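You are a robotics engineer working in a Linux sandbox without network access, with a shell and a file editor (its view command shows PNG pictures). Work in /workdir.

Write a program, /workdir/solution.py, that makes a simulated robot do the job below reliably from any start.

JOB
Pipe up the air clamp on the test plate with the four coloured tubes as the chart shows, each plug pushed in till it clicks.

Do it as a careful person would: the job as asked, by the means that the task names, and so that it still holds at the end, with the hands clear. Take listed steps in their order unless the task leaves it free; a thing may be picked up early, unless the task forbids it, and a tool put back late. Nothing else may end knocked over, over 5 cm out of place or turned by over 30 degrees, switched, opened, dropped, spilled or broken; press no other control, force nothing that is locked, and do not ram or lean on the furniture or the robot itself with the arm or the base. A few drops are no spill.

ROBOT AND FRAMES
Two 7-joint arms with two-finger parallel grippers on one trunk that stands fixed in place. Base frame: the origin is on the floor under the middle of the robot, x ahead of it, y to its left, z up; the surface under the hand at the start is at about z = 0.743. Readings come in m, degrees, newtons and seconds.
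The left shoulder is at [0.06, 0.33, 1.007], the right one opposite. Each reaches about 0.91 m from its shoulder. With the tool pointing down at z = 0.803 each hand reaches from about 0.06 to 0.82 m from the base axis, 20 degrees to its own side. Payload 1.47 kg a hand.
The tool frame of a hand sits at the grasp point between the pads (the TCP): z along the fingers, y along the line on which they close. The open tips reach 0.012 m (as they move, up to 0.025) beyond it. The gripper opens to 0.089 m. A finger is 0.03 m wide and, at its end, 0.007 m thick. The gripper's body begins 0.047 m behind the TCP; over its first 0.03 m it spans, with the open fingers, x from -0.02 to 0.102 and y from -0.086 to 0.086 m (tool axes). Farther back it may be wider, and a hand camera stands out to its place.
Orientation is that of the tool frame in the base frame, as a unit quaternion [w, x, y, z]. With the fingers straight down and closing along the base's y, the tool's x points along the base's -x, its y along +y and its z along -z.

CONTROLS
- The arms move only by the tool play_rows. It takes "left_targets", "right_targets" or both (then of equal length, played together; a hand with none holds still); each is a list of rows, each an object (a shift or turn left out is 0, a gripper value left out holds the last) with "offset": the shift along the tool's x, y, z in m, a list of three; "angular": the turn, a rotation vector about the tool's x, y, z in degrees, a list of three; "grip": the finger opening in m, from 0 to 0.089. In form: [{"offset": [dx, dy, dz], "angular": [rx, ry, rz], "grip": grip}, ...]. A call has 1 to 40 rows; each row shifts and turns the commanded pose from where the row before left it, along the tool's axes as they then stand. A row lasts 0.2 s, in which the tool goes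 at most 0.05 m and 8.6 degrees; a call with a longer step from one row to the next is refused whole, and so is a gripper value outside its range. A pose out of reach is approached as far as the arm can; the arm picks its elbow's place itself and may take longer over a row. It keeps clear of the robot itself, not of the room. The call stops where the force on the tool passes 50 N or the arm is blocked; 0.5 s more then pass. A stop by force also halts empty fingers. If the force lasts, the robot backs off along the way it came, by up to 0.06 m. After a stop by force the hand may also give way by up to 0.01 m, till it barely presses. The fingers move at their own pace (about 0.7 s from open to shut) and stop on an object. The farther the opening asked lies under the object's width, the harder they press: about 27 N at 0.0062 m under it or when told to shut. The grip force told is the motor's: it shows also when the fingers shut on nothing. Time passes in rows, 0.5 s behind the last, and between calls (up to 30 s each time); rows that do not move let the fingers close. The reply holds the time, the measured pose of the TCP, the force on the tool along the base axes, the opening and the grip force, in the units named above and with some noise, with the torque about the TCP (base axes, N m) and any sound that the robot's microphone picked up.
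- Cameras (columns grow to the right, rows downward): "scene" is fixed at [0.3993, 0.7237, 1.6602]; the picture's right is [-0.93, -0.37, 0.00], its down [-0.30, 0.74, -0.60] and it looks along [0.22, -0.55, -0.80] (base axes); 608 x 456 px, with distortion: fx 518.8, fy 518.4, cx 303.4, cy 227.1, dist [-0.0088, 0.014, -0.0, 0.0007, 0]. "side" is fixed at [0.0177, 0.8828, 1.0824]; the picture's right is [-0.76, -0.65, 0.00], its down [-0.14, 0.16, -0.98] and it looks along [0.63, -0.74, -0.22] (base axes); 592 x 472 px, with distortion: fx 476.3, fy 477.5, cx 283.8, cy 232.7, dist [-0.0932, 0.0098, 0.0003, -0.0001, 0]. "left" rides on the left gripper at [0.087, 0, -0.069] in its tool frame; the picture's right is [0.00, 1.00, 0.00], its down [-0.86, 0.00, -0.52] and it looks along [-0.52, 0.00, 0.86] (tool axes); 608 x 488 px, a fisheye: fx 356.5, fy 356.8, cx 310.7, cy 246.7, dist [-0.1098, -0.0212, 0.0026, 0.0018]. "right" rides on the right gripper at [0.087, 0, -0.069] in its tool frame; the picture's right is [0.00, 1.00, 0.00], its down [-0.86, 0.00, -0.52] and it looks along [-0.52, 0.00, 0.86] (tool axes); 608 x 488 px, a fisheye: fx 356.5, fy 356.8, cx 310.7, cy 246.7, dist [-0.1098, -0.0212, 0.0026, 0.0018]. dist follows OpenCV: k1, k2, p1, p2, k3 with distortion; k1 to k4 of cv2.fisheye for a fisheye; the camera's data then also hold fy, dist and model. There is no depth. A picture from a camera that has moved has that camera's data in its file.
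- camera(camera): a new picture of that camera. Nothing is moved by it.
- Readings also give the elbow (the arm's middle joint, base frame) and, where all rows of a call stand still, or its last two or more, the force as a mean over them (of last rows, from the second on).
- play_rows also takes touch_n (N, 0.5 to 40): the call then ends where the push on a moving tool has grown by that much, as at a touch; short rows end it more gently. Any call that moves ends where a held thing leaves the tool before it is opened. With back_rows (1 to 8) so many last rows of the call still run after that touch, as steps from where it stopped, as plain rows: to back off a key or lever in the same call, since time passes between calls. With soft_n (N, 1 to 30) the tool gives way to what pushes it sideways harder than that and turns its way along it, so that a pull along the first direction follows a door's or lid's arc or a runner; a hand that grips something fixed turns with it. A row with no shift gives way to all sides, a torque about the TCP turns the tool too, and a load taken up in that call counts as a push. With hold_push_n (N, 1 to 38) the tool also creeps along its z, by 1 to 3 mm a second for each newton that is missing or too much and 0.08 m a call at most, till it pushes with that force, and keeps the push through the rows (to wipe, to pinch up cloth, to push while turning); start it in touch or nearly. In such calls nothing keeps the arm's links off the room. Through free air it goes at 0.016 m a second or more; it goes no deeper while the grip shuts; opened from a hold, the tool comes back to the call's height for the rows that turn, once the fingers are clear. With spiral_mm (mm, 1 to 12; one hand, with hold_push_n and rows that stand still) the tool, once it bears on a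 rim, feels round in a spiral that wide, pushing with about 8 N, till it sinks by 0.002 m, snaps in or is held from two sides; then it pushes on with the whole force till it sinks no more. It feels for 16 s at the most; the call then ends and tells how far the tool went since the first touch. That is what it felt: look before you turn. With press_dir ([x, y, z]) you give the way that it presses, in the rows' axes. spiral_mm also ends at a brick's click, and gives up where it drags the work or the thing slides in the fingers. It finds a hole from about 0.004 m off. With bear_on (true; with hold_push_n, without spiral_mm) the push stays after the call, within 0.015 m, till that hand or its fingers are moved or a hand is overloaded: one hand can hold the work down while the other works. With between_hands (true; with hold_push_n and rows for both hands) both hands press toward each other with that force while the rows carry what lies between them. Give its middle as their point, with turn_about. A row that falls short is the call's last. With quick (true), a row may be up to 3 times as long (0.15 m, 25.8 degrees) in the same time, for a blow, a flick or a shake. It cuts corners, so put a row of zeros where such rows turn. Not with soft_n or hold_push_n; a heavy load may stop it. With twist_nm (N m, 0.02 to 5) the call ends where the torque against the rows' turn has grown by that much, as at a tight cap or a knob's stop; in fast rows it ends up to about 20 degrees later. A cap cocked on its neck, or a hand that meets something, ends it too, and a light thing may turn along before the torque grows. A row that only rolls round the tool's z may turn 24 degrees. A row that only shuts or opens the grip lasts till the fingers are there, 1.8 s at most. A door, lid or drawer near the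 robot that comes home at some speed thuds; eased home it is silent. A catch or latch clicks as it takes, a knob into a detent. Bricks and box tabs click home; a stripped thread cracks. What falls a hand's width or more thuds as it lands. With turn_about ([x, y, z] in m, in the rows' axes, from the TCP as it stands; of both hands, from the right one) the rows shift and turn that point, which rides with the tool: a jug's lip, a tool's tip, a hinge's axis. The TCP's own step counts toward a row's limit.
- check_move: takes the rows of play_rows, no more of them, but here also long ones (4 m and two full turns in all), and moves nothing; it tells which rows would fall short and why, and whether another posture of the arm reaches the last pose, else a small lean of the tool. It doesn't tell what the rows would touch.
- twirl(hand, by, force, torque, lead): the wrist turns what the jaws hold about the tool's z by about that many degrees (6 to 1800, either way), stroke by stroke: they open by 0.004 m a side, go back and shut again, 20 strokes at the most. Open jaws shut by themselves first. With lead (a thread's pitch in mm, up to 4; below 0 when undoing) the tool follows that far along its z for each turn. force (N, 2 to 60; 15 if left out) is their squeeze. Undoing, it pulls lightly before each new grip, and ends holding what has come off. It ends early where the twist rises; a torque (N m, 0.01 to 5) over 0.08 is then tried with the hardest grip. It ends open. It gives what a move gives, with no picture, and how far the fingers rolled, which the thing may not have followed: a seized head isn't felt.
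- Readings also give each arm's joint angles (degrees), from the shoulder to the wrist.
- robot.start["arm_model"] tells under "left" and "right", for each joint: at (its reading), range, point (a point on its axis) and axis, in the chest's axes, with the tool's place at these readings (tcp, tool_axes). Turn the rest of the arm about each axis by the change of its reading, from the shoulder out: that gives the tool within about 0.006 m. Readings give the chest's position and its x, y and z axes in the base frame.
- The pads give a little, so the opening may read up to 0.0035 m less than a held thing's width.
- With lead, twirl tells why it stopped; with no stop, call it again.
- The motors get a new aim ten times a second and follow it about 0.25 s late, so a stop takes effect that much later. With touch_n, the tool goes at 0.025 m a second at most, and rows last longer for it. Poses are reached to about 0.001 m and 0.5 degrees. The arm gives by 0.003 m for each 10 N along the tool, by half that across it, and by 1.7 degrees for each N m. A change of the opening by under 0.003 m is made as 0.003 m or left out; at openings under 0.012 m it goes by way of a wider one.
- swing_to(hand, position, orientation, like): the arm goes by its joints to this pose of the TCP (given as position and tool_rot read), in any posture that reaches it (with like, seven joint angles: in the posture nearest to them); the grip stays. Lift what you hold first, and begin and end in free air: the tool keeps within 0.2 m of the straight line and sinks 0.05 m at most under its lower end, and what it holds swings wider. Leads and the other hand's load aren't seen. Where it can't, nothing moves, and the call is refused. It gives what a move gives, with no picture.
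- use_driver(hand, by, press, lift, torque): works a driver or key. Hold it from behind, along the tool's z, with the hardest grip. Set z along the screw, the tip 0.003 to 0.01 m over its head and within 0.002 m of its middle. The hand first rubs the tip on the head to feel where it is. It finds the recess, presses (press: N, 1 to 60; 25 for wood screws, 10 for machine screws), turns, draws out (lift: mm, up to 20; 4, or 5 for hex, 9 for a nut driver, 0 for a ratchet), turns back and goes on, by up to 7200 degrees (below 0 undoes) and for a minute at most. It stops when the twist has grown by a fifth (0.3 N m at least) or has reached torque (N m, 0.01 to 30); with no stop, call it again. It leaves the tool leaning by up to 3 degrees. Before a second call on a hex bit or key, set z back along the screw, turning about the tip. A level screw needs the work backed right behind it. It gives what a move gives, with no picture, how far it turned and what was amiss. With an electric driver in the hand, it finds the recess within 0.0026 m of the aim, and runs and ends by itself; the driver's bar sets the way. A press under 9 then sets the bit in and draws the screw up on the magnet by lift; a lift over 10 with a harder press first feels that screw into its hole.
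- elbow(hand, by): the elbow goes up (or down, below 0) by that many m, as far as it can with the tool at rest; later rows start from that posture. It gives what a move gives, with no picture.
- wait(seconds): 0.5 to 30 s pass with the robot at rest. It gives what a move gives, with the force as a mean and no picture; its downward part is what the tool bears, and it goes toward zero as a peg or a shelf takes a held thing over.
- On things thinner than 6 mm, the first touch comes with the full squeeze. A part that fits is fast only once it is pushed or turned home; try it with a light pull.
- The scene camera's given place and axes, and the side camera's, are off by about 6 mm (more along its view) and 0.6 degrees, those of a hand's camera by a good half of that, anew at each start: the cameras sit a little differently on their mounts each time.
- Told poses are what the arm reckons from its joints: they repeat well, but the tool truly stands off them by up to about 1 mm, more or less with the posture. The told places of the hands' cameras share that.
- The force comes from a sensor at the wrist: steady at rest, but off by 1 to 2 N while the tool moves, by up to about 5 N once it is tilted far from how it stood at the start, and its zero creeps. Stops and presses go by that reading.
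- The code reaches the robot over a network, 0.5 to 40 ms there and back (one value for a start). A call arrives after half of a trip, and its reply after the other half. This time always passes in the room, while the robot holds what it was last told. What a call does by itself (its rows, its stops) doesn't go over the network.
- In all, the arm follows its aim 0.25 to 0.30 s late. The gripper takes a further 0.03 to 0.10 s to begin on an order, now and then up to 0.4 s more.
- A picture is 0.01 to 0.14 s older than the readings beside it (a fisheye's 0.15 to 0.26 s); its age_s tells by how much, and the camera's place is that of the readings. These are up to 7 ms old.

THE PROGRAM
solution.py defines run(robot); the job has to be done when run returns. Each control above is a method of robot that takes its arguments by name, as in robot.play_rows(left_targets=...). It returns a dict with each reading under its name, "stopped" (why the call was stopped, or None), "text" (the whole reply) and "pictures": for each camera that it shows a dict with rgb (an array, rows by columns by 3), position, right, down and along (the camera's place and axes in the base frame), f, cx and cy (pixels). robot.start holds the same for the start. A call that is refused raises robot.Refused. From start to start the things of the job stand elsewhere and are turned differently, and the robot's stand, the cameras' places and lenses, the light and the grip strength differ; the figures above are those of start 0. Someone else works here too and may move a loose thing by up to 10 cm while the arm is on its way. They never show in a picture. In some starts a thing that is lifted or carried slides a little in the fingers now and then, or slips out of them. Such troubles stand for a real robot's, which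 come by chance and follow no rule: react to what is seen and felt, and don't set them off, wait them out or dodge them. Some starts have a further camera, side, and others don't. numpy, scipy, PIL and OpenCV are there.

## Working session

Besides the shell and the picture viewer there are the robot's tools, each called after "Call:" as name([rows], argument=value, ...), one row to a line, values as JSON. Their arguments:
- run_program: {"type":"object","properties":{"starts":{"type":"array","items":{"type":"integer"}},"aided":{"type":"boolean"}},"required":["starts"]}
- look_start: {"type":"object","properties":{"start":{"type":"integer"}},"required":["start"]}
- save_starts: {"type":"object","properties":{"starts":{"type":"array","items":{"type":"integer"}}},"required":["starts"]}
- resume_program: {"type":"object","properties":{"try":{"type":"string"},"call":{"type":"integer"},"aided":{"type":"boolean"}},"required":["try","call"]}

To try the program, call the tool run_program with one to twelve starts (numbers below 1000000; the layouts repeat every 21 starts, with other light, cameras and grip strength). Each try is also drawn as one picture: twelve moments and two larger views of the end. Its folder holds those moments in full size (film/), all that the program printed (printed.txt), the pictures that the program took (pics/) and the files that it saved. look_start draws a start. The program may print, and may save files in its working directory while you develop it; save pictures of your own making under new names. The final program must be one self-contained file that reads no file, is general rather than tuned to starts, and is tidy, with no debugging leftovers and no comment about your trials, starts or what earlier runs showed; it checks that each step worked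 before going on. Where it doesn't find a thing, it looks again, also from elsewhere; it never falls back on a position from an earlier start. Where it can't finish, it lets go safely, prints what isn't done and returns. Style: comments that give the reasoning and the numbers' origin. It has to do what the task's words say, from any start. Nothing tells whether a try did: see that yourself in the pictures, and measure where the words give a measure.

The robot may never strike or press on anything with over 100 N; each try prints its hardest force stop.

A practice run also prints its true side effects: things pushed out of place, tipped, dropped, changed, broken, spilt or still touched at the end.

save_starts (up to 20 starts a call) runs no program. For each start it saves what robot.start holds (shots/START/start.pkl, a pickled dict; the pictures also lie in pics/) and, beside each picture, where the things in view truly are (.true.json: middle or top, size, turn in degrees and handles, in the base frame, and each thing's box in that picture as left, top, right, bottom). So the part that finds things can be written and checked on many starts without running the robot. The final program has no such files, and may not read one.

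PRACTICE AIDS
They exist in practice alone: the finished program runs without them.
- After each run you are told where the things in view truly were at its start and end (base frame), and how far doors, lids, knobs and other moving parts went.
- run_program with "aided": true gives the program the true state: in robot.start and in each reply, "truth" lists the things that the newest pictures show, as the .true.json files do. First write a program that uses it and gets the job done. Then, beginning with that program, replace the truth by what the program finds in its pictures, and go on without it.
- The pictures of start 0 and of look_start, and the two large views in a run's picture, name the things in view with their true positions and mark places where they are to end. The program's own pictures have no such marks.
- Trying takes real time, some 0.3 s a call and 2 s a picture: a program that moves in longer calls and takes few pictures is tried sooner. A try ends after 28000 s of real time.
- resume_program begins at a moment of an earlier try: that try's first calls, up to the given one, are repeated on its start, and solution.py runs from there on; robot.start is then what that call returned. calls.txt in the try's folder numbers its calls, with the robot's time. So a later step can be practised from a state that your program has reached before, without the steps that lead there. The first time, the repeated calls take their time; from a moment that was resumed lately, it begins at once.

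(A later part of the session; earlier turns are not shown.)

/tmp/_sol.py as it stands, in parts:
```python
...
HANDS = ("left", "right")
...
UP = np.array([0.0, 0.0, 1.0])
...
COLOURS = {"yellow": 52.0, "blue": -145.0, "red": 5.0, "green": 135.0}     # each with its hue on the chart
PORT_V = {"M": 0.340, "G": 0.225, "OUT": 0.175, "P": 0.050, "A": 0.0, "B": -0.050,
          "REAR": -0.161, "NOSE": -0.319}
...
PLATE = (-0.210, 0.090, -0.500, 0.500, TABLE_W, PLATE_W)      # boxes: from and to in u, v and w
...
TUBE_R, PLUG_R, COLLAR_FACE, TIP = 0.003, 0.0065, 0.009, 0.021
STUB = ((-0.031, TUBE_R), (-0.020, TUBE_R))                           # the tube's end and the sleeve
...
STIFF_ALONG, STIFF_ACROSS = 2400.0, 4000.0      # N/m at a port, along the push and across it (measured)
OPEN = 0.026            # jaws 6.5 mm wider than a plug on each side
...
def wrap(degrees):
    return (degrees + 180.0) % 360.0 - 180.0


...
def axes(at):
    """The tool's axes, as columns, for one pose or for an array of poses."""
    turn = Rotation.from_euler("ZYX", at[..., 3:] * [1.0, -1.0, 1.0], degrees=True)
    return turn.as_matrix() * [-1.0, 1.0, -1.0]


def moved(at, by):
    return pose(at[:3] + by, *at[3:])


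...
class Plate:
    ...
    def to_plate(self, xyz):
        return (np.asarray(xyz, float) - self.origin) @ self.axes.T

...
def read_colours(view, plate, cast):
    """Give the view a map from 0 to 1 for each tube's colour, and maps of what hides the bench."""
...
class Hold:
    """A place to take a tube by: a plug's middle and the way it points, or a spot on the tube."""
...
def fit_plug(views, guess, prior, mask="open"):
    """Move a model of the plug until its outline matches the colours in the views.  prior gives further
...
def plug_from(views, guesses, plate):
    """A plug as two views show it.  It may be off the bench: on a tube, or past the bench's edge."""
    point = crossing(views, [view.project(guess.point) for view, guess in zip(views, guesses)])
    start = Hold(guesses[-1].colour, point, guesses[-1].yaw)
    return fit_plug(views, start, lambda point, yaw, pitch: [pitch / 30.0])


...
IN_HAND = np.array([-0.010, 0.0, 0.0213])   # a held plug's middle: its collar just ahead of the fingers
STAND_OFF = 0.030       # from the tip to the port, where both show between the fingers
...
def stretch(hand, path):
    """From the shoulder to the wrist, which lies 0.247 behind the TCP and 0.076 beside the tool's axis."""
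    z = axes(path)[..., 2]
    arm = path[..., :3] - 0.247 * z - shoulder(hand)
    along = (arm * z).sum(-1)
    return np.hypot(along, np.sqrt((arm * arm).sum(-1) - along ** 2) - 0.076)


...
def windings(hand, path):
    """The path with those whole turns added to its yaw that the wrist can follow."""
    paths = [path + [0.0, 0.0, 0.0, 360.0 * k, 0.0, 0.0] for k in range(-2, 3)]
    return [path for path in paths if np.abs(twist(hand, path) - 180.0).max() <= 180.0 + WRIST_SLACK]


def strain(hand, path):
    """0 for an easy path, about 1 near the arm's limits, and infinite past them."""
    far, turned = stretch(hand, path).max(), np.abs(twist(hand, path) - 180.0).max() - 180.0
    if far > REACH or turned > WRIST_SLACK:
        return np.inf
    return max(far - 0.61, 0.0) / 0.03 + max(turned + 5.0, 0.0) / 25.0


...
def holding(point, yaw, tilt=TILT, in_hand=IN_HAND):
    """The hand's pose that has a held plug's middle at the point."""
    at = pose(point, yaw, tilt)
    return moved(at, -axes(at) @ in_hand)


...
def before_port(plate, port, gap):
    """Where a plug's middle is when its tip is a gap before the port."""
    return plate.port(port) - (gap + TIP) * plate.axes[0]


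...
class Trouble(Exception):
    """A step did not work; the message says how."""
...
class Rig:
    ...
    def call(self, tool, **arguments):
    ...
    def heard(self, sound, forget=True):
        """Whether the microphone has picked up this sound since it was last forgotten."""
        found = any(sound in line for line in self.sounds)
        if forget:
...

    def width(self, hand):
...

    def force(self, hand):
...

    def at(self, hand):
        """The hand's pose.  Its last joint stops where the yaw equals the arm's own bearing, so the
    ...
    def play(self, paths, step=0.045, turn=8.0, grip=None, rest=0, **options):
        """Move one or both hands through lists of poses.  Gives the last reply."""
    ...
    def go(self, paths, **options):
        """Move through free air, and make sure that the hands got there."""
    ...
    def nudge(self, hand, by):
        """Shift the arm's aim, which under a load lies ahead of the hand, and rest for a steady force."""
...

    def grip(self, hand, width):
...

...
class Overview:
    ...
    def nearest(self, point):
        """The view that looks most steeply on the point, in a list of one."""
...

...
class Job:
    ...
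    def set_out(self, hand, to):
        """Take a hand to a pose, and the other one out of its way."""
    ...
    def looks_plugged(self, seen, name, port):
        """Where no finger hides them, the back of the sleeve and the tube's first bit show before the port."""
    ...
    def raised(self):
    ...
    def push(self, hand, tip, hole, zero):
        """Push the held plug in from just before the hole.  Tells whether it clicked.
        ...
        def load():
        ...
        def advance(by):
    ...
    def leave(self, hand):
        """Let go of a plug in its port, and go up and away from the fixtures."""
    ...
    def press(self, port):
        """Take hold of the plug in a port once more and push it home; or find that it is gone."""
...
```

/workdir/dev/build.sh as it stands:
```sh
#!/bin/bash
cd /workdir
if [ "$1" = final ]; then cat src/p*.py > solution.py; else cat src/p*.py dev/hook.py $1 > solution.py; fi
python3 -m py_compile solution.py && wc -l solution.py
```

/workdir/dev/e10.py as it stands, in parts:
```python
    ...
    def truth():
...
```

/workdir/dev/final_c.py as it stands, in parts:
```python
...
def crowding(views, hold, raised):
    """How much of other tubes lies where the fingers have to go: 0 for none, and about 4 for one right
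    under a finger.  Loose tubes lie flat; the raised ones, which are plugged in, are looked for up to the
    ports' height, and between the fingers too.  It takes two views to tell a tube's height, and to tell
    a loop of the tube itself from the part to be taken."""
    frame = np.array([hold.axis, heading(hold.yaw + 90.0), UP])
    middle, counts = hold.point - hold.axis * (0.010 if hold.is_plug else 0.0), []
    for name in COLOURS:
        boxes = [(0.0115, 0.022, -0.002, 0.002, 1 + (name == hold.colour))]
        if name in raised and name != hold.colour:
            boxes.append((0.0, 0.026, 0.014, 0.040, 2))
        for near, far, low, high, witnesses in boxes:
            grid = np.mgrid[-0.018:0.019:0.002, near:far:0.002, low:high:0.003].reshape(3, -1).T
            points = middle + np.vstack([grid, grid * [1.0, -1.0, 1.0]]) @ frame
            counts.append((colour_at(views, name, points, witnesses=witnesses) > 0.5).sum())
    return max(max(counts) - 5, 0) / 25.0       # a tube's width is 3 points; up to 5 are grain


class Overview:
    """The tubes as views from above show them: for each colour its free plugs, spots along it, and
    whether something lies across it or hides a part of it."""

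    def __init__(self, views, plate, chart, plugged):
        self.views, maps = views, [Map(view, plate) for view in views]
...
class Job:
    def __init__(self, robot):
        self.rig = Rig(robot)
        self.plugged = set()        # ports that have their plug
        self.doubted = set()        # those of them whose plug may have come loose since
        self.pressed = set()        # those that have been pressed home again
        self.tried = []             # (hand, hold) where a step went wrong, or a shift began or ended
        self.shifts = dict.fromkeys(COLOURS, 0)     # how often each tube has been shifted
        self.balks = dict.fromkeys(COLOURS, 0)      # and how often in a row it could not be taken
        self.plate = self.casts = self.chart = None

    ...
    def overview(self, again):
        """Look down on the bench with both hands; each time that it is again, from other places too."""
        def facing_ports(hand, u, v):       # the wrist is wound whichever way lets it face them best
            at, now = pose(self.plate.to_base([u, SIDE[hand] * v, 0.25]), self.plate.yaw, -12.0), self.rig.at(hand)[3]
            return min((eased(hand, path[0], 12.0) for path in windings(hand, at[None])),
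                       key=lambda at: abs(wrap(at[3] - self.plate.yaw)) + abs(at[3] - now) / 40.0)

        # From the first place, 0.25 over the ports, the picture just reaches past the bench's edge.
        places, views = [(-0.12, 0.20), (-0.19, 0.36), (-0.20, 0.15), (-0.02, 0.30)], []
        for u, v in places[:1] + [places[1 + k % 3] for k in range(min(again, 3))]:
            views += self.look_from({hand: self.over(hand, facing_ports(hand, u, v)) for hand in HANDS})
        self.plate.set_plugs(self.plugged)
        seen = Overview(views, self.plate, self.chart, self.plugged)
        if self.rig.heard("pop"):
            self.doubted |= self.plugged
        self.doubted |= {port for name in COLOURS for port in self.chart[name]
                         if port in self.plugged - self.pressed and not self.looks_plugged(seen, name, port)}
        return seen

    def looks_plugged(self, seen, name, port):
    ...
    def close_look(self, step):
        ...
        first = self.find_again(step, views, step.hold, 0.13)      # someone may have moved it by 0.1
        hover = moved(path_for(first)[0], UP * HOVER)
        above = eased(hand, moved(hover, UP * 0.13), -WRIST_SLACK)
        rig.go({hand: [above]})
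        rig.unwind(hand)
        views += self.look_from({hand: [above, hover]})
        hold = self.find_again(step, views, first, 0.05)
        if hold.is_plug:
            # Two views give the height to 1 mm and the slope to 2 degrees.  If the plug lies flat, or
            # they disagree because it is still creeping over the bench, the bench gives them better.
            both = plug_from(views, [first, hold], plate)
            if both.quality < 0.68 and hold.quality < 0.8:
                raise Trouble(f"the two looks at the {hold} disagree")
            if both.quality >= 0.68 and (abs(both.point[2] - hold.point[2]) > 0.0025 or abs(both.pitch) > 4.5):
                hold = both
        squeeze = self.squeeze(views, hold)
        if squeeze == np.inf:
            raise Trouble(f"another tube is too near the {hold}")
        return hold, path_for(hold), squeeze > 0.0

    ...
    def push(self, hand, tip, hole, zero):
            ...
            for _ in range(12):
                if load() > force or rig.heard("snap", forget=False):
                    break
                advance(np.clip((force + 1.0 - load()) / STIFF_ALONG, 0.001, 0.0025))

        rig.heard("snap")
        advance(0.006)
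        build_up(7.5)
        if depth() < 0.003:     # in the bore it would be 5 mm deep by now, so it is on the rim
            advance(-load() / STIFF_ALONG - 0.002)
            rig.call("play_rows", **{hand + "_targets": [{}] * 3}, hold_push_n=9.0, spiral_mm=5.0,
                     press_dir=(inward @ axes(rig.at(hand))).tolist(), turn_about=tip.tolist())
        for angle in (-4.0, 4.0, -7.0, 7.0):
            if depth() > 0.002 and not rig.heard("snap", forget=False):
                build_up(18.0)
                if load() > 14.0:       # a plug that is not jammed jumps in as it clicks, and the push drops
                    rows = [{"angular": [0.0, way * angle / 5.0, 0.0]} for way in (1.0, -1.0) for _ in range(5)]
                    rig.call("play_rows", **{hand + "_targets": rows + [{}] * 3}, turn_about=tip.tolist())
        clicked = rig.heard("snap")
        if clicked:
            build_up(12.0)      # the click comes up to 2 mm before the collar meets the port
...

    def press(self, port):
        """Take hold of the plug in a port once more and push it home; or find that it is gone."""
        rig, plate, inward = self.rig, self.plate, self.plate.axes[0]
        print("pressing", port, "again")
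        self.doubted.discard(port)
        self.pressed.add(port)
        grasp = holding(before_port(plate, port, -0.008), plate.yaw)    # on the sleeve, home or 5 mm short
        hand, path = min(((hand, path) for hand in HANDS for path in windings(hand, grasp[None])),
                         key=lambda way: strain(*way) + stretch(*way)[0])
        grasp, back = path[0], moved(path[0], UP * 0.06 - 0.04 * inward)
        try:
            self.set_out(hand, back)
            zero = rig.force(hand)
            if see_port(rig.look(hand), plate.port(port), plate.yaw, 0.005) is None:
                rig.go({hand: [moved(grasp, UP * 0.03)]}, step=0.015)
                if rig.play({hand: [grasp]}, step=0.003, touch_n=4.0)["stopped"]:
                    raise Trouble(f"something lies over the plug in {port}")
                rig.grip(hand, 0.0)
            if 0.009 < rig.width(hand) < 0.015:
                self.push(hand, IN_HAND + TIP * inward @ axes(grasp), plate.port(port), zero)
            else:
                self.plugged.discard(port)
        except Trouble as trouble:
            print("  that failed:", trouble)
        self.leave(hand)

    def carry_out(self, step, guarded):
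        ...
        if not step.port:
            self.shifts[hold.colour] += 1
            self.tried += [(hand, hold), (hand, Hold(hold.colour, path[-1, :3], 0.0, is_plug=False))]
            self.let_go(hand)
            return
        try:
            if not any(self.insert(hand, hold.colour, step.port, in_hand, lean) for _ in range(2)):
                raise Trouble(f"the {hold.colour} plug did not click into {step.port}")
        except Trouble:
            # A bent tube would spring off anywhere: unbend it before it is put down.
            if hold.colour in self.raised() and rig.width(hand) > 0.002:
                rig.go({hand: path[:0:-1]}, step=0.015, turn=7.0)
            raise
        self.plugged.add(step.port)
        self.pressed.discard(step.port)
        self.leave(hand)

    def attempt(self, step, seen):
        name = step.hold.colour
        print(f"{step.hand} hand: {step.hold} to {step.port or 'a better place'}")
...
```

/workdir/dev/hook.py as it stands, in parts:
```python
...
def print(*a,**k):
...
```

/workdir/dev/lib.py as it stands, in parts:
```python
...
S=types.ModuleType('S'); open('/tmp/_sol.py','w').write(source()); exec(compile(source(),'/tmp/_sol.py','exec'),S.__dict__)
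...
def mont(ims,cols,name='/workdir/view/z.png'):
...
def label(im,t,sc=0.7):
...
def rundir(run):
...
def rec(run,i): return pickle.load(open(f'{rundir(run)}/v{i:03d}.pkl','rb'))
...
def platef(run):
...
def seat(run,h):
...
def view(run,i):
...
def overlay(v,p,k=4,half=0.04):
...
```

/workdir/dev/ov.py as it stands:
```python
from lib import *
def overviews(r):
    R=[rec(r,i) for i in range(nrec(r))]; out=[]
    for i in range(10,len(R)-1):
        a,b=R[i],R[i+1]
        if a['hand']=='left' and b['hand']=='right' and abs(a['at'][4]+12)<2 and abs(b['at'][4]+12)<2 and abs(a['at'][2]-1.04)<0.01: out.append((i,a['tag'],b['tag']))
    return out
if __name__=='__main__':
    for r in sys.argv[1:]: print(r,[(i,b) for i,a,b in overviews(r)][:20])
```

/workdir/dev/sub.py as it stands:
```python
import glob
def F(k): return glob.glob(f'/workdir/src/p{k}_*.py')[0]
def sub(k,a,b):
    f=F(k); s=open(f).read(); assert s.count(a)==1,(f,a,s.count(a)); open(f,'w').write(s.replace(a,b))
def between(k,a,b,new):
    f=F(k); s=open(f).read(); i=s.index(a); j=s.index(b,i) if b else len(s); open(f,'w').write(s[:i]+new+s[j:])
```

```bash
cd /workdir/dev; cat > ed40.py <<'E'
from sub import *
sub(8,'''        self.pressed = set()        # those that have been pressed home again
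''','''        self.pressed = set()        # those that have been pressed home again
        self.depths = {}            # how deep each plug was seen to sit after its last push
''')
sub(8,'''        self.doubted |= {port for name in COLOURS for port in self.chart[name]
                         if port in self.plugged - self.pressed and not self.looks_plugged(seen, name, port)}
        return seen
''','''        for name in COLOURS:
            for port in self.plugged & set(self.chart[name]):
                # A tug draws a plug out by up to 7 mm without a sound.  That is mended when no more tugs will come.
                drawn_out = self.depth_lost(seen, name, port) > 0.0011 and len(self.plugged) == len(PORT_V)
                if drawn_out or (port not in self.pressed and not self.looks_plugged(seen, name, port)):
                    self.doubted.add(port)
        return seen

    def depth_lost(self, seen, name, port):
        """How far a plug has come out since the first look at it: good to 0.5 mm, as the camera's errors cancel."""
        home = Hold(name, before_port(self.plate, port, -0.012), self.plate.yaw)
        plug = fit_plug(seen.nearest(home.point + STUB[0][0] * home.axis), home, lambda point, yaw, pitch: [
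            (point[2] - home.point[2]) / 0.00003, wrap(yaw - home.yaw) / 0.1, pitch / 0.1], "past_hand")
        depth = plug.point @ home.axis
        return self.depths.setdefault(port, depth) - depth if plug.quality > 0.55 else 0.0
''')
sub(8,'''            # Two views give the height to 1 mm and the slope to 2 degrees.  If the plug lies flat, or
            # they disagree because it is still creeping over the bench, the bench gives them better.
            both = plug_from(views, [first, hold], plate)
''','''            # Two views give the height to 1 mm and the slope to 2 degrees.  If the plug lies flat, or they
            # sink it into the plate, or disagree because it is still creeping, the bench gives them better.
            both = plug_from(views, [first, hold], plate)
            (u, v, _), rise = plate.to_plate(hold.point), both.point[2] - hold.point[2]
            sunk = rise < -0.002 and u > PLATE[0] + TIP and abs(v) < PLATE[3] - TIP
''')
sub(8,'''            if both.quality >= 0.68 and (abs(both.point[2] - hold.point[2]) > 0.0025 or abs(both.pitch) > 4.5):
''','''            if both.quality >= 0.68 and not sunk and (abs(rise) > 0.0025 or abs(both.pitch) > 4.5):
''')
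sub(8,'''        if depth() < 0.003:     # in the bore it would be 5 mm deep by now, so it is on the rim
            advance(-load() / STIFF_ALONG - 0.002)
            rig.call("play_rows", **{hand + "_targets": [{}] * 3}, hold_push_n=9.0, spiral_mm=5.0,
                     press_dir=(inward @ axes(rig.at(hand))).tolist(), turn_about=tip.tolist())
''','''        if depth() < 0.003:     # in the bore it would be 5 mm deep by now, so it seems to be on the rim
            advance(-load() / STIFF_ALONG - 0.002)
            if load() < -2.0:   # but the seal holds it back, with 3 N or more: the depth was misjudged
                hole = hole + (depth() - 0.004) * inward
            else:
                rig.call("play_rows", **{hand + "_targets": [{}] * 3}, hold_push_n=9.0, spiral_mm=5.0,
                         press_dir=(inward @ axes(rig.at(hand))).tolist(), turn_about=tip.tolist())
''')
sub(8,'''    def press(self, port):
        """Take hold of the plug in a port once more and push it home; or find that it is gone."""
''','''    def press(self, port, clicked=True):
        """Take hold of the plug in a port once more and push it home; or find that it is gone.
        One that has not clicked before has to click now."""
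''')
sub(8,'''        self.pressed.add(port)
        grasp = holding(before_port(plate, port, -0.008), plate.yaw)    # on the sleeve, home or 5 mm short
''','''        self.pressed.add(port)
        self.depths.pop(port, None)
        grasp = holding(before_port(plate, port, -0.006), plate.yaw)    # on the sleeve, home or 7 mm short
''')
sub(8,'''                self.push(hand, IN_HAND + TIP * inward @ axes(grasp), plate.port(port), zero)
            else:
                self.plugged.discard(port)
        except Trouble as trouble:
            print("  that failed:", trouble)
''','''                clicked |= self.push(hand, IN_HAND + TIP * inward @ axes(grasp), plate.port(port), zero)
            else:
                clicked = False
        except Trouble as trouble:
            print("  that failed:", trouble)
        self.plugged = self.plugged | {port} if clicked else self.plugged - {port}
''')
sub(8,'''        except Trouble:
            # A bent tube would spring off anywhere: unbend it before it is put down.
            if hold.colour in self.raised() and rig.width(hand) > 0.002:
                rig.go({hand: path[:0:-1]}, step=0.015, turn=7.0)
            raise
''','''        except Trouble:
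            if rig.width(hand) < 0.009 and (rig.at(hand) - path[-1])[:3] @ self.plate.axes[0] > STAND_OFF / 2.0:
                self.leave(hand)        # lost during the push, the plug may well be standing in the port
                self.press(step.port, clicked=rig.heard("snap"))
                if step.port in self.plugged:
                    return
            elif hold.colour in self.raised() and rig.width(hand) > 0.002:
                # A bent tube would spring off anywhere: unbend it before it is put down.
                rig.go({hand: path[:0:-1]}, step=0.015, turn=7.0)
            raise
''')
E
python3 ed40.py; cat > e21.py <<'E'

# fault injection: lose the plug half-way in (B/REAR/G/M), misjudge the depth (P, A), tug at OUT before the end
_push=Job.push; _DONE=set()
def _push2(self,hand,tip,hole,zero):
    rig=self.rig; port=_PORT[0]; inward=self.plate.axes[0]
    if port not in _DONE:
        _DONE.add(port)
        if port in ('B','REAR','G','M'):
            rig.nudge(hand,0.006*inward)
            for _ in range(6):
                if (zero-rig.force(hand))@inward>6: break
                rig.nudge(hand,0.0015*inward+(rig.force(hand)-zero)*[0,1,1]/STIFF_ACROSS)
            rig.nudge(hand,(rig.force(hand)-zero)/STIFF_ALONG)
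            rig.grip(hand,OPEN); rig.go({hand:[moved(rig.at(hand),UP*0.02)]},step=0.01); rig.grip(hand,0.0)
            print('INJECT lost',port); raise Trouble('injected loss')
        if port in ('P','A'):
            print('INJECT depth',port); hole=hole+0.004*inward
    return _push(self,hand,tip,hole,zero)
Job.push=_push2
_ov=Job.overview; _TUG=[]
def _ov2(self,again):
    if len(self.plugged)==7 and not _TUG and 'OUT' in self.depths:
        _TUG.append(1); rig=self.rig; plate=self.plate; inward=plate.axes[0]
        grasp = holding(before_port(plate, 'OUT', -0.010), plate.yaw)
        hand, path = min(((hand, path) for hand in HANDS for path in windings(hand, grasp[None])), key=lambda way: strain(*way) + stretch(*way)[0])
        grasp, back = path[0], moved(path[0], UP * 0.06 - 0.04 * inward)
        self.set_out(hand, back); zero=rig.force(hand)
        rig.go({hand: [moved(grasp, UP * 0.03)]}, step=0.015)
        rig.play({hand: [grasp]}, step=0.003, touch_n=4.0); rig.grip(hand,0.0); x0=rig.at(hand)[0]
        for k in range(12):
            rig.nudge(hand,-0.001*inward+(rig.force(hand)-zero)*[0,1,1]/STIFF_ACROSS)
            if x0-rig.at(hand)[0]>0.002: break
        print('INJECT tug',x0-rig.at(hand)[0]); rig.nudge(hand,(rig.force(hand)-zero)/STIFF_ALONG); self.leave(hand)
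    return _ov(self,again)
Job.overview=_ov2
_dl=Job.depth_lost
def _dl2(self,seen,name,port):
    d=_dl(self,seen,name,port)
    if len(self.plugged)==8: print('lost',port,round(d*1000,1))
    return d
Job.depth_lost=_dl2
E
cd ..; dev/build.sh dev/e21.py
```

```text
1713 solution.py
```

Call:
run_program(starts=[349,712345,352], aided=true)

```text
start 349: the program ran to its end; ended at 775 s after 454 calls; force stops 0; side effects: none; picture: runs/041_start349/film.png
truly, at the start (base frame, m): yellow air tube middle [0.557, -0.22, 0.75]; yellow plug middle [0.497, -0.075, 0.752], turned 19.0 degrees; yellow plug middle [0.595, -0.373, 0.752], turned -163.0 degrees; blue air tube middle [0.526, 0.164, 0.75]; blue plug middle [0.519, 0.326, 0.752], turned -1.0 degrees; blue plug middle [0.51, 0.003, 0.752], turned 177.0 degrees; red air tube middle [0.627, -0.227, 0.75]; red plug middle [0.588, 0.002, 0.752], turned 9.0 degrees; red plug middle [0.643, -0.458, 0.752], turned -178.0 degrees; green air tube middle [0.611, 0.227, 0.75]; green plug middle [0.574, 0.379, 0.752], turned 10.0 degrees; green plug middle [0.626, 0.07, 0.752], turned -171.0 degrees
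truly, at the end (base frame, m): yellow air tube middle [0.569, 0.231, 0.783]; yellow plug middle [0.652, 0.175, 0.79], turned -73.0 degrees; yellow plug middle [0.652, 0.29, 0.79], turned 75.0 degrees; blue air tube middle [0.569, 0.059, 0.778]; blue plug middle [0.652, 0.125, 0.79], turned -83.0 degrees; blue plug middle [0.652, 0.0, 0.79], turned 93.0 degrees; red air tube middle [0.561, -0.21, 0.769]; red plug middle [0.652, -0.369, 0.79], turned -72.0 degrees; red plug middle [0.652, -0.05, 0.79], turned 93.0 degrees; green air tube middle [0.57, -0.155, 0.776]; green plug middle [0.652, -0.211, 0.789], turned 88.0 degrees; green plug middle [0.652, -0.1, 0.79], turned 90.0 degrees
the chart shows yellow from M to G, blue from OUT to P, red from A to NOSE, green from B to REAR
INJECT lost G
pressing G again
INJECT lost M
pressing M again
  that failed: a move was stopped: stopped in row 5 (left hand): the held thing left the tool; the commanded pose is now the measured one
INJECT depth A
INJECT lost B
pressing B again
  that failed: injected loss
INJECT lost REAR
pressing REAR again
INJECT depth P
lost M -1.0
lost G 0.0
lost P 0.0
lost OUT 0.2
lost A 0.1
lost NOSE -1.1
lost B -0.8
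lost REAR 1.6
pressing REAR again
lost M 0.1
lost G -0.0
lost P -0.4
lost OUT 0.2
lost A -0.1
lost NOSE 0.0
lost B -0.2
lost REAR 0.0
done: all eight plugs clicked in

start 712345: the program ran to its end; ended at 880 s after 515 calls; force stops 0; side effects: none; picture: runs/041_start712345/film.png
truly, at the start (base frame, m): yellow air tube middle [0.65, -0.177, 0.75]; yellow plug middle [0.638, -0.02, 0.752], turned 1.0 degrees; yellow plug middle [0.638, -0.334, 0.752], turned 179.0 degrees; blue air tube middle [0.639, 0.119, 0.755]; blue plug middle [0.802, 0.123, 0.753], turned -95.0 degrees; blue plug middle [0.476, 0.123, 0.747], turned 104.0 degrees; red air tube middle [0.58, -0.197, 0.75]; red plug middle [0.599, 0.035, 0.752], turned -6.0 degrees; red plug middle [0.538, -0.425, 0.752], turned 168.0 degrees; green air tube middle [0.566, 0.282, 0.75]; green plug middle [0.519, 0.432, 0.752], turned 12.0 degrees; green plug middle [0.598, 0.127, 0.752], turned -163.0 degrees
truly, at the end (base frame, m): yellow air tube middle [0.624, 0.289, 0.775]; yellow plug middle [0.701, 0.34, 0.79], turned 90.0 degrees; yellow plug middle [0.702, 0.225, 0.79], turned 92.0 degrees; blue air tube middle [0.622, 0.117, 0.771]; blue plug middle [0.702, 0.175, 0.789], turned 53.0 degrees; blue plug middle [0.702, 0.05, 0.79], turned -130.0 degrees; red air tube middle [0.612, -0.16, 0.776]; red plug middle [0.702, 0.0, 0.79], turned -89.0 degrees; red plug middle [0.702, -0.319, 0.79], turned -105.0 degrees; green air tube middle [0.619, -0.105, 0.786]; green plug middle [0.702, -0.161, 0.79], turned -84.0 degrees; green plug middle [0.702, -0.05, 0.79], turned -90.0 degrees; piping chart middle [0.932, 0.036, 0.873], turned -93.0 degrees
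the chart shows yellow from M to G, blue from OUT to P, red from A to NOSE, green from B to REAR
INJECT lost G
pressing G again
  that failed: injected loss
INJECT lost M
pressing M again
INJECT depth P
INJECT lost B
pressing B again
  that failed: injected loss
INJECT lost REAR
pressing REAR again
INJECT tug 0.0028000000000000247
INJECT depth A
inserted A False
lost G 0.3
lost M 0.4
lost OUT 2.6
lost P -0.2
lost A 0.0
lost NOSE -0.8
lost B -0.1
lost REAR -0.6
pressing OUT again
lost G -0.9
lost M -0.4
lost OUT 0.0
lost P -0.5
lost A -0.4
lost NOSE -0.5
lost B 0.6
lost REAR 0.2
done: all eight plugs clicked in

start 352: the program ran to its end; ended at 1185 s after 675 calls; force stops 0; side effects: none; picture: runs/041_start352/film.png
truly, at the start (base frame, m): yellow air tube middle [0.517, -0.146, 0.75]; yellow plug middle [0.43, -0.015, 0.746], turned 28.0 degrees; yellow plug middle [0.587, -0.287, 0.753], turned -113.0 degrees; blue air tube middle [0.601, 0.123, 0.75]; blue plug middle [0.537, 0.272, 0.752], turned 20.0 degrees; blue plug middle [0.643, -0.034, 0.752], turned -161.0 degrees; red air tube middle [0.55, -0.201, 0.75]; red plug middle [0.515, 0.027, 0.752], turned 17.0 degrees; red plug middle [0.54, -0.432, 0.752], turned 21.0 degrees; green air tube middle [0.693, 0.212, 0.75]; green plug middle [0.66, 0.365, 0.752], turned 10.0 degrees; green plug middle [0.7, 0.055, 0.752], turned -175.0 degrees
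truly, at the end (base frame, m): yellow air tube middle [0.619, 0.281, 0.784]; yellow plug middle [0.702, 0.225, 0.79], turned -92.0 degrees; yellow plug middle [0.702, 0.34, 0.79], turned -102.0 degrees; blue air tube middle [0.618, 0.112, 0.78]; blue plug middle [0.702, 0.05, 0.79], turned -73.0 degrees; blue plug middle [0.702, 0.175, 0.789], turned 109.0 degrees; red air tube middle [0.612, -0.163, 0.777]; red plug middle [0.702, 0.0, 0.79], turned -83.0 degrees; red plug middle [0.7, -0.319, 0.79], turned -96.0 degrees; green air tube middle [0.62, -0.104, 0.782]; green plug middle [0.702, -0.161, 0.79], turned -84.0 degrees; green plug middle [0.702, -0.05, 0.79], turned 87.0 degrees
stopped: stopped in row 1 (right hand): the held thing left the tool; the commanded pose is now the measured one
INJECT lost G
pressing G again
  that failed: injected loss
INJECT lost M
pressing M again
INJECT tug 0.0023999999999999577
INJECT lost REAR
pressing REAR again
  that failed: injected loss
  that failed: another tube is too near the green tube at [ 0.592 -0.247  0.749]
  that failed: another tube is too near the green plug at [ 0.619 -0.273  0.752]
  that failed: another tube is too near the green plug at [ 0.62  -0.273  0.752]
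  that failed: the green tube caught on something or slipped
  that failed: the green plug at [ 0.614 -0.273  0.752] is gone or out of reach
  that failed: the green tube caught on something or slipped
lost M -0.3
lost G -1.3
lost P -0.5
lost OUT 1.7
lost NOSE 0.4
lost A 0.8
lost REAR 0.0
lost B -0.5
pressing OUT again
lost M -0.0
lost G -0.7
lost P 0.3
lost OUT 0.0
lost NOSE 1.0
lost A 0.2
lost REAR -0.1
lost B -0.6
done: all eight plugs clicked in
```

```bash
cd /workdir; for s in 349 712345 352; do echo == $s; grep -n -A22 "INJECT lost" runs/041_start$s/dbg.txt | grep -B22 "injected loss" | cut -c1-150 | awk 'NR<=24'; done; grep -n -B3 -A2 "^stopped" runs/041_start352/dbg.txt | cut -c1-250
```

```text
== 349
117-   t155.2 play l [0.6349, 0.2903, 0.8121, 0.0, 4.4, -0.1] w0.0128 F[-15.9, 1.8, 5.0] J[-11, 29, 16, 106, -12, 41, -168]  
118-   t156.8 play l [0.6388, 0.2904, 0.8122, -0.1, 4.5, -0.1] w0.0128 F[-9.5, 2.3, 1.1] J[-11, 30, 16, 106, -12, 42, -168]  ['heard: snap']
119-   t158.3 play l [0.6389, 0.2904, 0.8123, -0.1, 4.2, -0.1] w0.0128 F[-10.6, 2.1, 0.4] J[-11, 30, 16, 105, -12, 42, -168]  
120-   t159.7 play l [0.639, 0.2905, 0.8124, -0.1, 4.0, -0.1] w0.0128 F[-15.7, 1.8, 2.7] J[-11, 30, 16, 105, -12, 42, -168]  
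121-   t161.9 play l [0.6388, 0.2906, 0.8126, -0.1, 4.6, -0.2] w0.0128 F[-3.7, 0.1, -6.2] J[-11, 30, 16, 106, -12, 41, -168]  
122-   t163.4 play l [0.6387, 0.2902, 0.8131, -0.1, 4.8, -0.3] w0.0128 F[-2.7, -1.0, -5.6] J[-11, 30, 16, 106, -12, 41, -168]  
123-   t165.4 play l [0.6389, 0.2903, 0.8134, -0.2, 4.8, -0.3] w0.0260 F[-0.3, 0.0, 0.0] J[-11, 30, 16, 106, -12, 41, -168]  
124-   t167.4 play l [0.5985, 0.2904, 0.8844, -0.1, 5.2, -0.2] w0.0260 F[-0.6, 0.1, -0.2] J[-14, 16, 20, 114, -7, 46, -171]  
125-   t170.3 play l [0.5401, 0.15, 1.0403, 0.1, -12.1, 0.1] w0.0260 F[-0.1, 0.2, -0.3] J[-3, 19, 27, 81, -4, 93, -156] r [0.5393, -0.249, 1.0399, 357
126-   [pic 24 left  t=170.3]
127-   [pic 25 right  t=170.3]
128-right hand: red tube at [ 0.625 -0.168  0.749] to a better place
129-   t177.2 swin r [0.5392, -0.2493, 1.0395, 357.8, -11.9, -0.5] w0.0256 F[0.2, 0.7, 0.3] J[9, 12, 0, 89, 2, 91, -169]  
--
297:INJECT lost B
298-   t448.7 play l [0.6295, -0.0992, 0.8289, 0.1, 4.8, -0.2] w0.0260 F[-0.2, 0.1, -0.7] J[16, 67, 51, 52, -51, 75, -124]  
299-   t450.7 play l [0.5893, -0.0986, 0.8986, 0.1, 4.8, -0.2] w0.0260 F[-0.2, -0.1, -0.9] J[10, 57, 57, 64, -49, 78, -119]  
300-pressing B again
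301-   t455.2 play l [0.3995, 0.5299, 1.08, 60.3, 4.9, -0.5] w0.0260 F[-0.1, 0.0, -0.7] J[-124, 51, 126, 116, -43, 96, -112] r [0.5928, -0.1005, 0.869
302-   [pic 49 right  t=455.2]
303-   t456.1 play r [0.5928, -0.1005, 0.8698, 359.9, 5.0, 0.1] w0.0265 F[0.4, 0.1, -0.5] J[22, 24, 2, 104, -4, 48, -153]  
304-   t458.0 play r [0.5525, -0.1, 0.9397, 359.9, 5.0, 0.1] w0.0265 F[0.3, 0.1, -0.6] J[22, 12, 4, 108, -4, 56, -152]  
305-  that failed: injected loss
== 712345
97:INJECT lost G
98-   t139.6 play l [0.6907, 0.2251, 0.8374, -0.4, 7.3, -0.2] w0.0260 F[-0.1, 0.2, -0.3] J[-8, 38, 22, 91, -19, 48, -159]  
99-   t141.6 play l [0.6507, 0.225, 0.9064, -0.4, 7.3, -0.2] w0.0260 F[0.1, 0.2, -0.3] J[-12, 25, 26, 99, -15, 52, -160]  
100-pressing G again
101-   t143.5 play l [0.6453, 0.2257, 0.8719, -0.3, 4.9, 0.0] w0.0260 F[0.0, 0.1, -0.4] J[-11, 28, 25, 100, -16, 51, -160] r [0.4001, -0.5299, 1.08, 2
102-   [pic 25 left  t=143.5]
103-   t144.9 play l [0.6853, 0.2254, 0.8419, -0.3, 4.9, 0.0] w0.0260 F[0.5, -0.1, -0.4] J[-8, 38, 23, 89, -19, 52, -159]  
104-   t147.7 play l [0.6858, 0.2259, 0.8122, -0.3, 4.9, 0.0] w0.0260 F[0.1, 0.3, -0.2] J[-8, 40, 22, 90, -20, 48, -159]  
105-   t148.6 play l [0.6861, 0.2247, 0.8152, -0.5, 5.2, -0.1] w0.0000 F[-2.1, -0.3, 4.8] J[-8, 40, 22, 90, -20, 48, -159]  
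106-   t150.2 play l [0.6861, 0.2247, 0.8153, -0.5, 5.2, -0.1] w0.0260 F[0.2, 0.4, -0.1] J[-8, 40, 22, 90, -20, 48, -159]  
107-   t152.2 play l [0.6455, 0.2256, 0.8818, -0.5, 5.3, -0.1] w0.0260 F[0.1, 0.2, -0.3] J[-12, 27, 26, 99, -16, 52, -160]  
108-  that failed: injected loss
--
187-   t276.8 play l [0.6864, 0.3405, 0.8117, 359.7, 4.2, 0.0] w0.0129 F[-15.0, 0.8, 5.3] J[9, 38, -12, 92, 10, 47, 173]  
188-   t278.4 play l [0.6866, 0.3405, 0.8119, 359.7, 4.0, 0.0] w0.0129 F[-16.0, 0.8, 3.9] J[9, 38, -12, 92, 10, 48, 173]  
189-   t279.9 play l [0.6866, 0.3406, 0.8121, 359.8, 3.7, 0.0] w0.0129 F[-18.6, 0.7, 3.9] J[9, 38, -12, 91, 10, 48, 173]  
190-   t283.1 play l [0.689, 0.3403, 0.8113, 359.8, 4.1, 0.2] w0.0129 F[-11.8, 1.3, 0.8] J[11, 39, -14, 91, 12, 48, 172]  
191-   t284.6 play l [0.6893, 0.3403, 0.8114, 359.8, 3.7, 0.2] w0.0129 F[-18.2, 1.2, 2.0] J[11, 39, -14, 90, 12, 49, 172]  
192-   t287.8 play l [0.693, 0.3406, 0.8106, 359.9, 3.7, 0.0] w0.0129 F[-9.3, 1.4, -1.4] J[10, 40, -14, 89, 12, 49, 172]  ['heard: snap']
193-   t289.3 play l [0.693, 0.3406, 0.8107, 359.8, 3.7, 0.0] w0.0129 F[-12.5, 0.6, 0.1] J[10, 40, -14, 89, 12, 49, 172]  
194-   t291.3 play l [0.6928, 0.3405, 0.8105, 359.8, 4.4, 0.1] w0.0129 F[-2.5, 0.9, -9.3] J[11, 39, -14, 90, 12, 48, 172]  
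195-   t292.8 play l [0.6927, 0.3406, 0.8104, 359.8, 4.4, 0.0] w0.0129 F[-3.1, 0.3, -0.8] J[11, 39, -14, 90, 12, 48, 172]  
196-   t293.8 play l [0.6921, 0.3382, 0.8123, 359.7, 4.8, -0.2] w0.0255 F[-5.9, -2.2, -3.5] J[11, 39, -14, 91, 13, 47, 171]  
197-   t295.9 play l [0.6527, 0.3415, 0.8825, 359.8, 5.2, 0.0] w0.0260 F[0.0, 0.5, -0.5] J[14, 25, -17, 100, 10, 51, 172]  
== 352
240:INJECT lost B
241-   t372.1 play r [0.682, -0.0514, 0.8315, 360.0, 5.2, 0.3] w0.0260 F[-0.5, 0.4, 0.1] J[8, 50, 26, 72, -25, 59, -143]  
242-   t374.1 play r [0.6423, -0.0508, 0.9005, 360.0, 5.2, 0.3] w0.0260 F[-0.3, 0.2, -0.3] J[5, 37, 29, 81, -22, 62, -142]  
243-pressing B again
244-   t376.0 play l [0.3999, 0.53, 1.0799, 60.6, -11.8, -0.2] w0.0260 F[-0.2, -0.2, 0.2] J[-41, -8, 7, 105, 6, 93, -154] r [0.6423, -0.0493, 0.8707, 
245-   [pic 43 right  t=376.0]
246-   t376.8 play r [0.6423, -0.0492, 0.8711, 359.7, 5.0, -0.2] w0.0260 F[-0.1, 0.4, 0.1] J[6, 40, 28, 82, -24, 59, -140]  
247-   t378.7 play r [0.6025, -0.0498, 0.9404, 359.7, 5.0, -0.2] w0.0260 F[-0.5, 0.2, -0.4] J[3, 28, 32, 88, -19, 64, -140]  
248-  that failed: injected loss
--
253-right hand: green plug at [ 0.38  -0.084  0.746] to B
254-   t389.3 play l [0.401, 0.5304, 1.0798, 60.2, -11.9, 0.1] w0.0260 F[0.0, -0.3, 0.0] J[-39, -7, 4, 105, 6, 93, -154] r [0.3987, -0.193, 0.9404, 19
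255-   [pic 46 right  t=389.3]
256-   t390.6 play r [0.3936, -0.0822, 0.9421, 190.2, 4.8, -0.1] w0.0260 F[-0.9, -0.1, -0.3] J[-17, -9, 51, 126, 10, 64, 18]  
257-   t392.3 play r [0.3939, -0.0839, 0.811, 190.2, 5.1, 0.0] w0.0260 F[-0.7, 0.3, 0.0] J[-17, 13, 52, 135, -12, 42, 34]  
258-   [pic 47 right  t=392.3]
259-hold green plug at [ 0.379 -0.081  0.736] 183 -19 0.89
260-   t393.8 play r [0.3817, -0.0808, 0.7803, 183.1, -17.5, -0.1] w0.0260 F[-0.4, 0.1, -0.2] J[-1, 8, 36, 149, -56, 16, 84]  
261-   t394.8 play r [0.3817, -0.0815, 0.7697, 183.1, -17.3, 0.0] w0.0260 F[-0.5, 0.5, -0.2] J[0, 10, 34, 148, -62, 16, 89]  
262-   t395.5 play r [0.3818, -0.0806, 0.7718, 182.6, -17.4, 0.0] w0.0260 F[-0.2, 0.4, -0.5] J[0, 10, 35, 148, -60, 17, 88]  
--
384:INJECT lost G
385-   t620.7 play l [0.6759, 0.2257, 0.8318, -0.1, 3.9, 0.1] w0.0260 F[-0.2, -0.1, 0.1] J[-21, 43, 40, 90, -34, 55, -151]  
386-   t622.6 play l [0.6358, 0.2263, 0.9011, -0.1, 3.9, 0.1] w0.0260 F[-0.4, -0.3, -0.2] J[-29, 31, 48, 98, -28, 59, -152]  
```

```bash
cd /workdir/dev; cat > q9.py <<'E'
from ov import *
r='041_start352'; pl,m=platef(r); casts=pickle.load(open(rundir(r)+'/casts.pkl','rb')); ims=[]
for i,_,_ in overviews(r):
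    v=view(r,i+1); S.read_colours(v,pl,casts[v.hand]); seat=S.before_port(pl,'NOSE',-0.012)
    T=[t for t in v.truth if t['name']=='red plug' and abs(t['middle'][1]+0.319)<0.01]
    if not T: continue
    p=S.fit_plug([v],S.Hold('red',seat,pl.yaw),lambda point,yaw,pitch:[(point[2]-seat[2])/0.00003,S.wrap(yaw-pl.yaw)/0.1,pitch/0.1],'past_hand')
    print(i,round(rec(r,i)['t']),T[0]['middle'],round(-(pl.to_plate(p.point)[0]+0.009)*1000,1),round(p.quality,2),v.at[3].round())
    ims.append(label(overlay(v,p),i))
mont(ims[-10:],5)
E
python3 q9.py; grep -n "hand:\|failed\|INJECT\|pressing" ../runs/041_start352/dbg.txt | tail -32 | cut -c1-120
```

```text
319:right hand: yellow plug at [ 0.49  -0.201  0.746] to a better place
334:right hand: green plug at [0.536 0.087 0.752] to B
349:  that failed: a move was stopped: stopped in row 1 (right hand): the held thing left the tool; the commanded pose i
355:left hand: yellow plug at [ 0.452 -0.167  0.746] to G
384:INJECT lost G
387:pressing G again
395:  that failed: injected loss
400:left hand: yellow plug at [0.385 0.165 0.746] to G
440:left hand: yellow plug at [0.393 0.203 0.746] to M
471:INJECT lost M
474:pressing M again
493:right hand: green plug at [0.539 0.081 0.752] to B
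539:INJECT tug 0.0023999999999999577
546:right hand: green plug at [ 0.39  -0.075  0.746] to REAR
575:INJECT lost REAR
578:pressing REAR again
583:  that failed: injected loss
588:right hand: green tube at [ 0.594 -0.244  0.749] to a better place
594:  that failed: another tube is too near the green tube at [ 0.592 -0.247  0.749]
600:right hand: green plug at [ 0.618 -0.272  0.752] to REAR
606:  that failed: another tube is too near the green plug at [ 0.619 -0.273  0.752]
612:right hand: green plug at [ 0.618 -0.271  0.752] to REAR
618:  that failed: another tube is too near the green plug at [ 0.62  -0.273  0.752]
624:right hand: green tube at [ 0.617 -0.27   0.749] to a better place
640:  that failed: the green tube caught on something or slipped
648:right hand: green plug at [ 0.614 -0.273  0.752] to REAR
651:  that failed: the green plug at [ 0.614 -0.273  0.752] is gone or out of reach
656:right hand: green tube at [ 0.594 -0.249  0.749] to a better place
672:  that failed: the green tube caught on something or slipped
680:right hand: green tube at [ 0.512 -0.16   0.749] to a better place
700:right hand: green plug at [ 0.449 -0.203  0.746] to REAR
750:pressing OUT againTraceback (most recent call last):
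  File "/workdir/dev/q9.py", line 5, in <module>
    T=[t for t in v.truth if t['name']=='red plug' and abs(t['middle'][1]+0.319)<0.01]
                                                           ~^^^^^^^^^^
KeyError: 'middle'
```

```bash
cd /workdir/dev; sed -i "s/T=\[t for t in v.truth.*/T=[t for t in v.truth if t['name']=='red plug' and abs(P(t)[1]+0.319)<0.01]/; s/T\[0\]\['middle'\]/P(T[0])/; 1a P=lambda t: next(b for a,b in t.items() if isinstance(b,list) and len(b)==3 and a!='size')" q9.py; python3 q9.py; python3 -c "
from lib import *
print(view('041_start352',60).truth[:2])"
```

```text
17 95 [0.702, -0.319, 0.79] 0.3 0.82 360.0
22 147 [0.702, -0.319, 0.79] -0.0 0.82 360.0
24 177 [0.702, -0.319, 0.79] -0.0 0.83 360.0
28 210 [0.702, -0.319, 0.79] 0.1 0.82 360.0
33 265 [0.702, -0.319, 0.79] 0.2 0.82 360.0
38 328 [0.702, -0.319, 0.79] -0.3 0.79 360.0
44 383 [0.702, -0.319, 0.79] -0.4 0.82 360.0
49 423 [0.702, -0.319, 0.79] -0.1 0.81 360.0
53 462 [0.702, -0.319, 0.79] -0.0 0.81 360.0
57 503 [0.702, -0.319, 0.79] 0.2 0.8 360.0
59 541 [0.702, -0.319, 0.79] 0.3 0.81 360.0
63 564 [0.702, -0.319, 0.79] -0.1 0.79 360.0
69 636 [0.702, -0.319, 0.79] -0.1 0.82 360.0
74 709 [0.702, -0.319, 0.79] -0.9 0.82 360.0
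80 802 [0.702, -0.319, 0.79] 0.6 0.83 360.0
85 884 [0.702, -0.319, 0.79] -0.1 0.81 360.0
91 938 [0.702, -0.319, 0.79] -0.1 0.83 360.0
95 952 [0.702, -0.319, 0.79] 0.3 0.8 360.0
99 966 [0.702, -0.319, 0.79] 0.4 0.83 360.0
103 979 [0.702, -0.319, 0.79] -0.3 0.82 360.0
107 1010 [0.701, -0.319, 0.79] 1.0 0.83 360.0
110 1020 [0.701, -0.319, 0.79] 0.9 0.81 359.0
114 1054 [0.7, -0.319, 0.79] 1.6 0.82 360.0
118 1086 [0.7, -0.319, 0.79] 1.0 0.82 360.0
123 1146 [0.7, -0.319, 0.79] 0.7 0.81 360.0
126 1185 [0.7, -0.319, 0.79] 1.3 0.82 360.0
[{'name': 'yellow air tube', 'centre': [0.576, -0.072, 0.75], 'corners': [[0.66, 0.037, 0.753], [0.47, -0.161, 0.747], [0.47, -0.161, 0.747], [0.66, 0.037, 0.753]], 'top_z': 0.753}, {'name': 'yellow plug', 'centre': [0.672, 0.051, 0.753], 'size': [0.013, 0.013, 0.042], 'yaw': -42.0, 'tilt': 90, 'foot_top_z': [0.745, 0.76]}]
```

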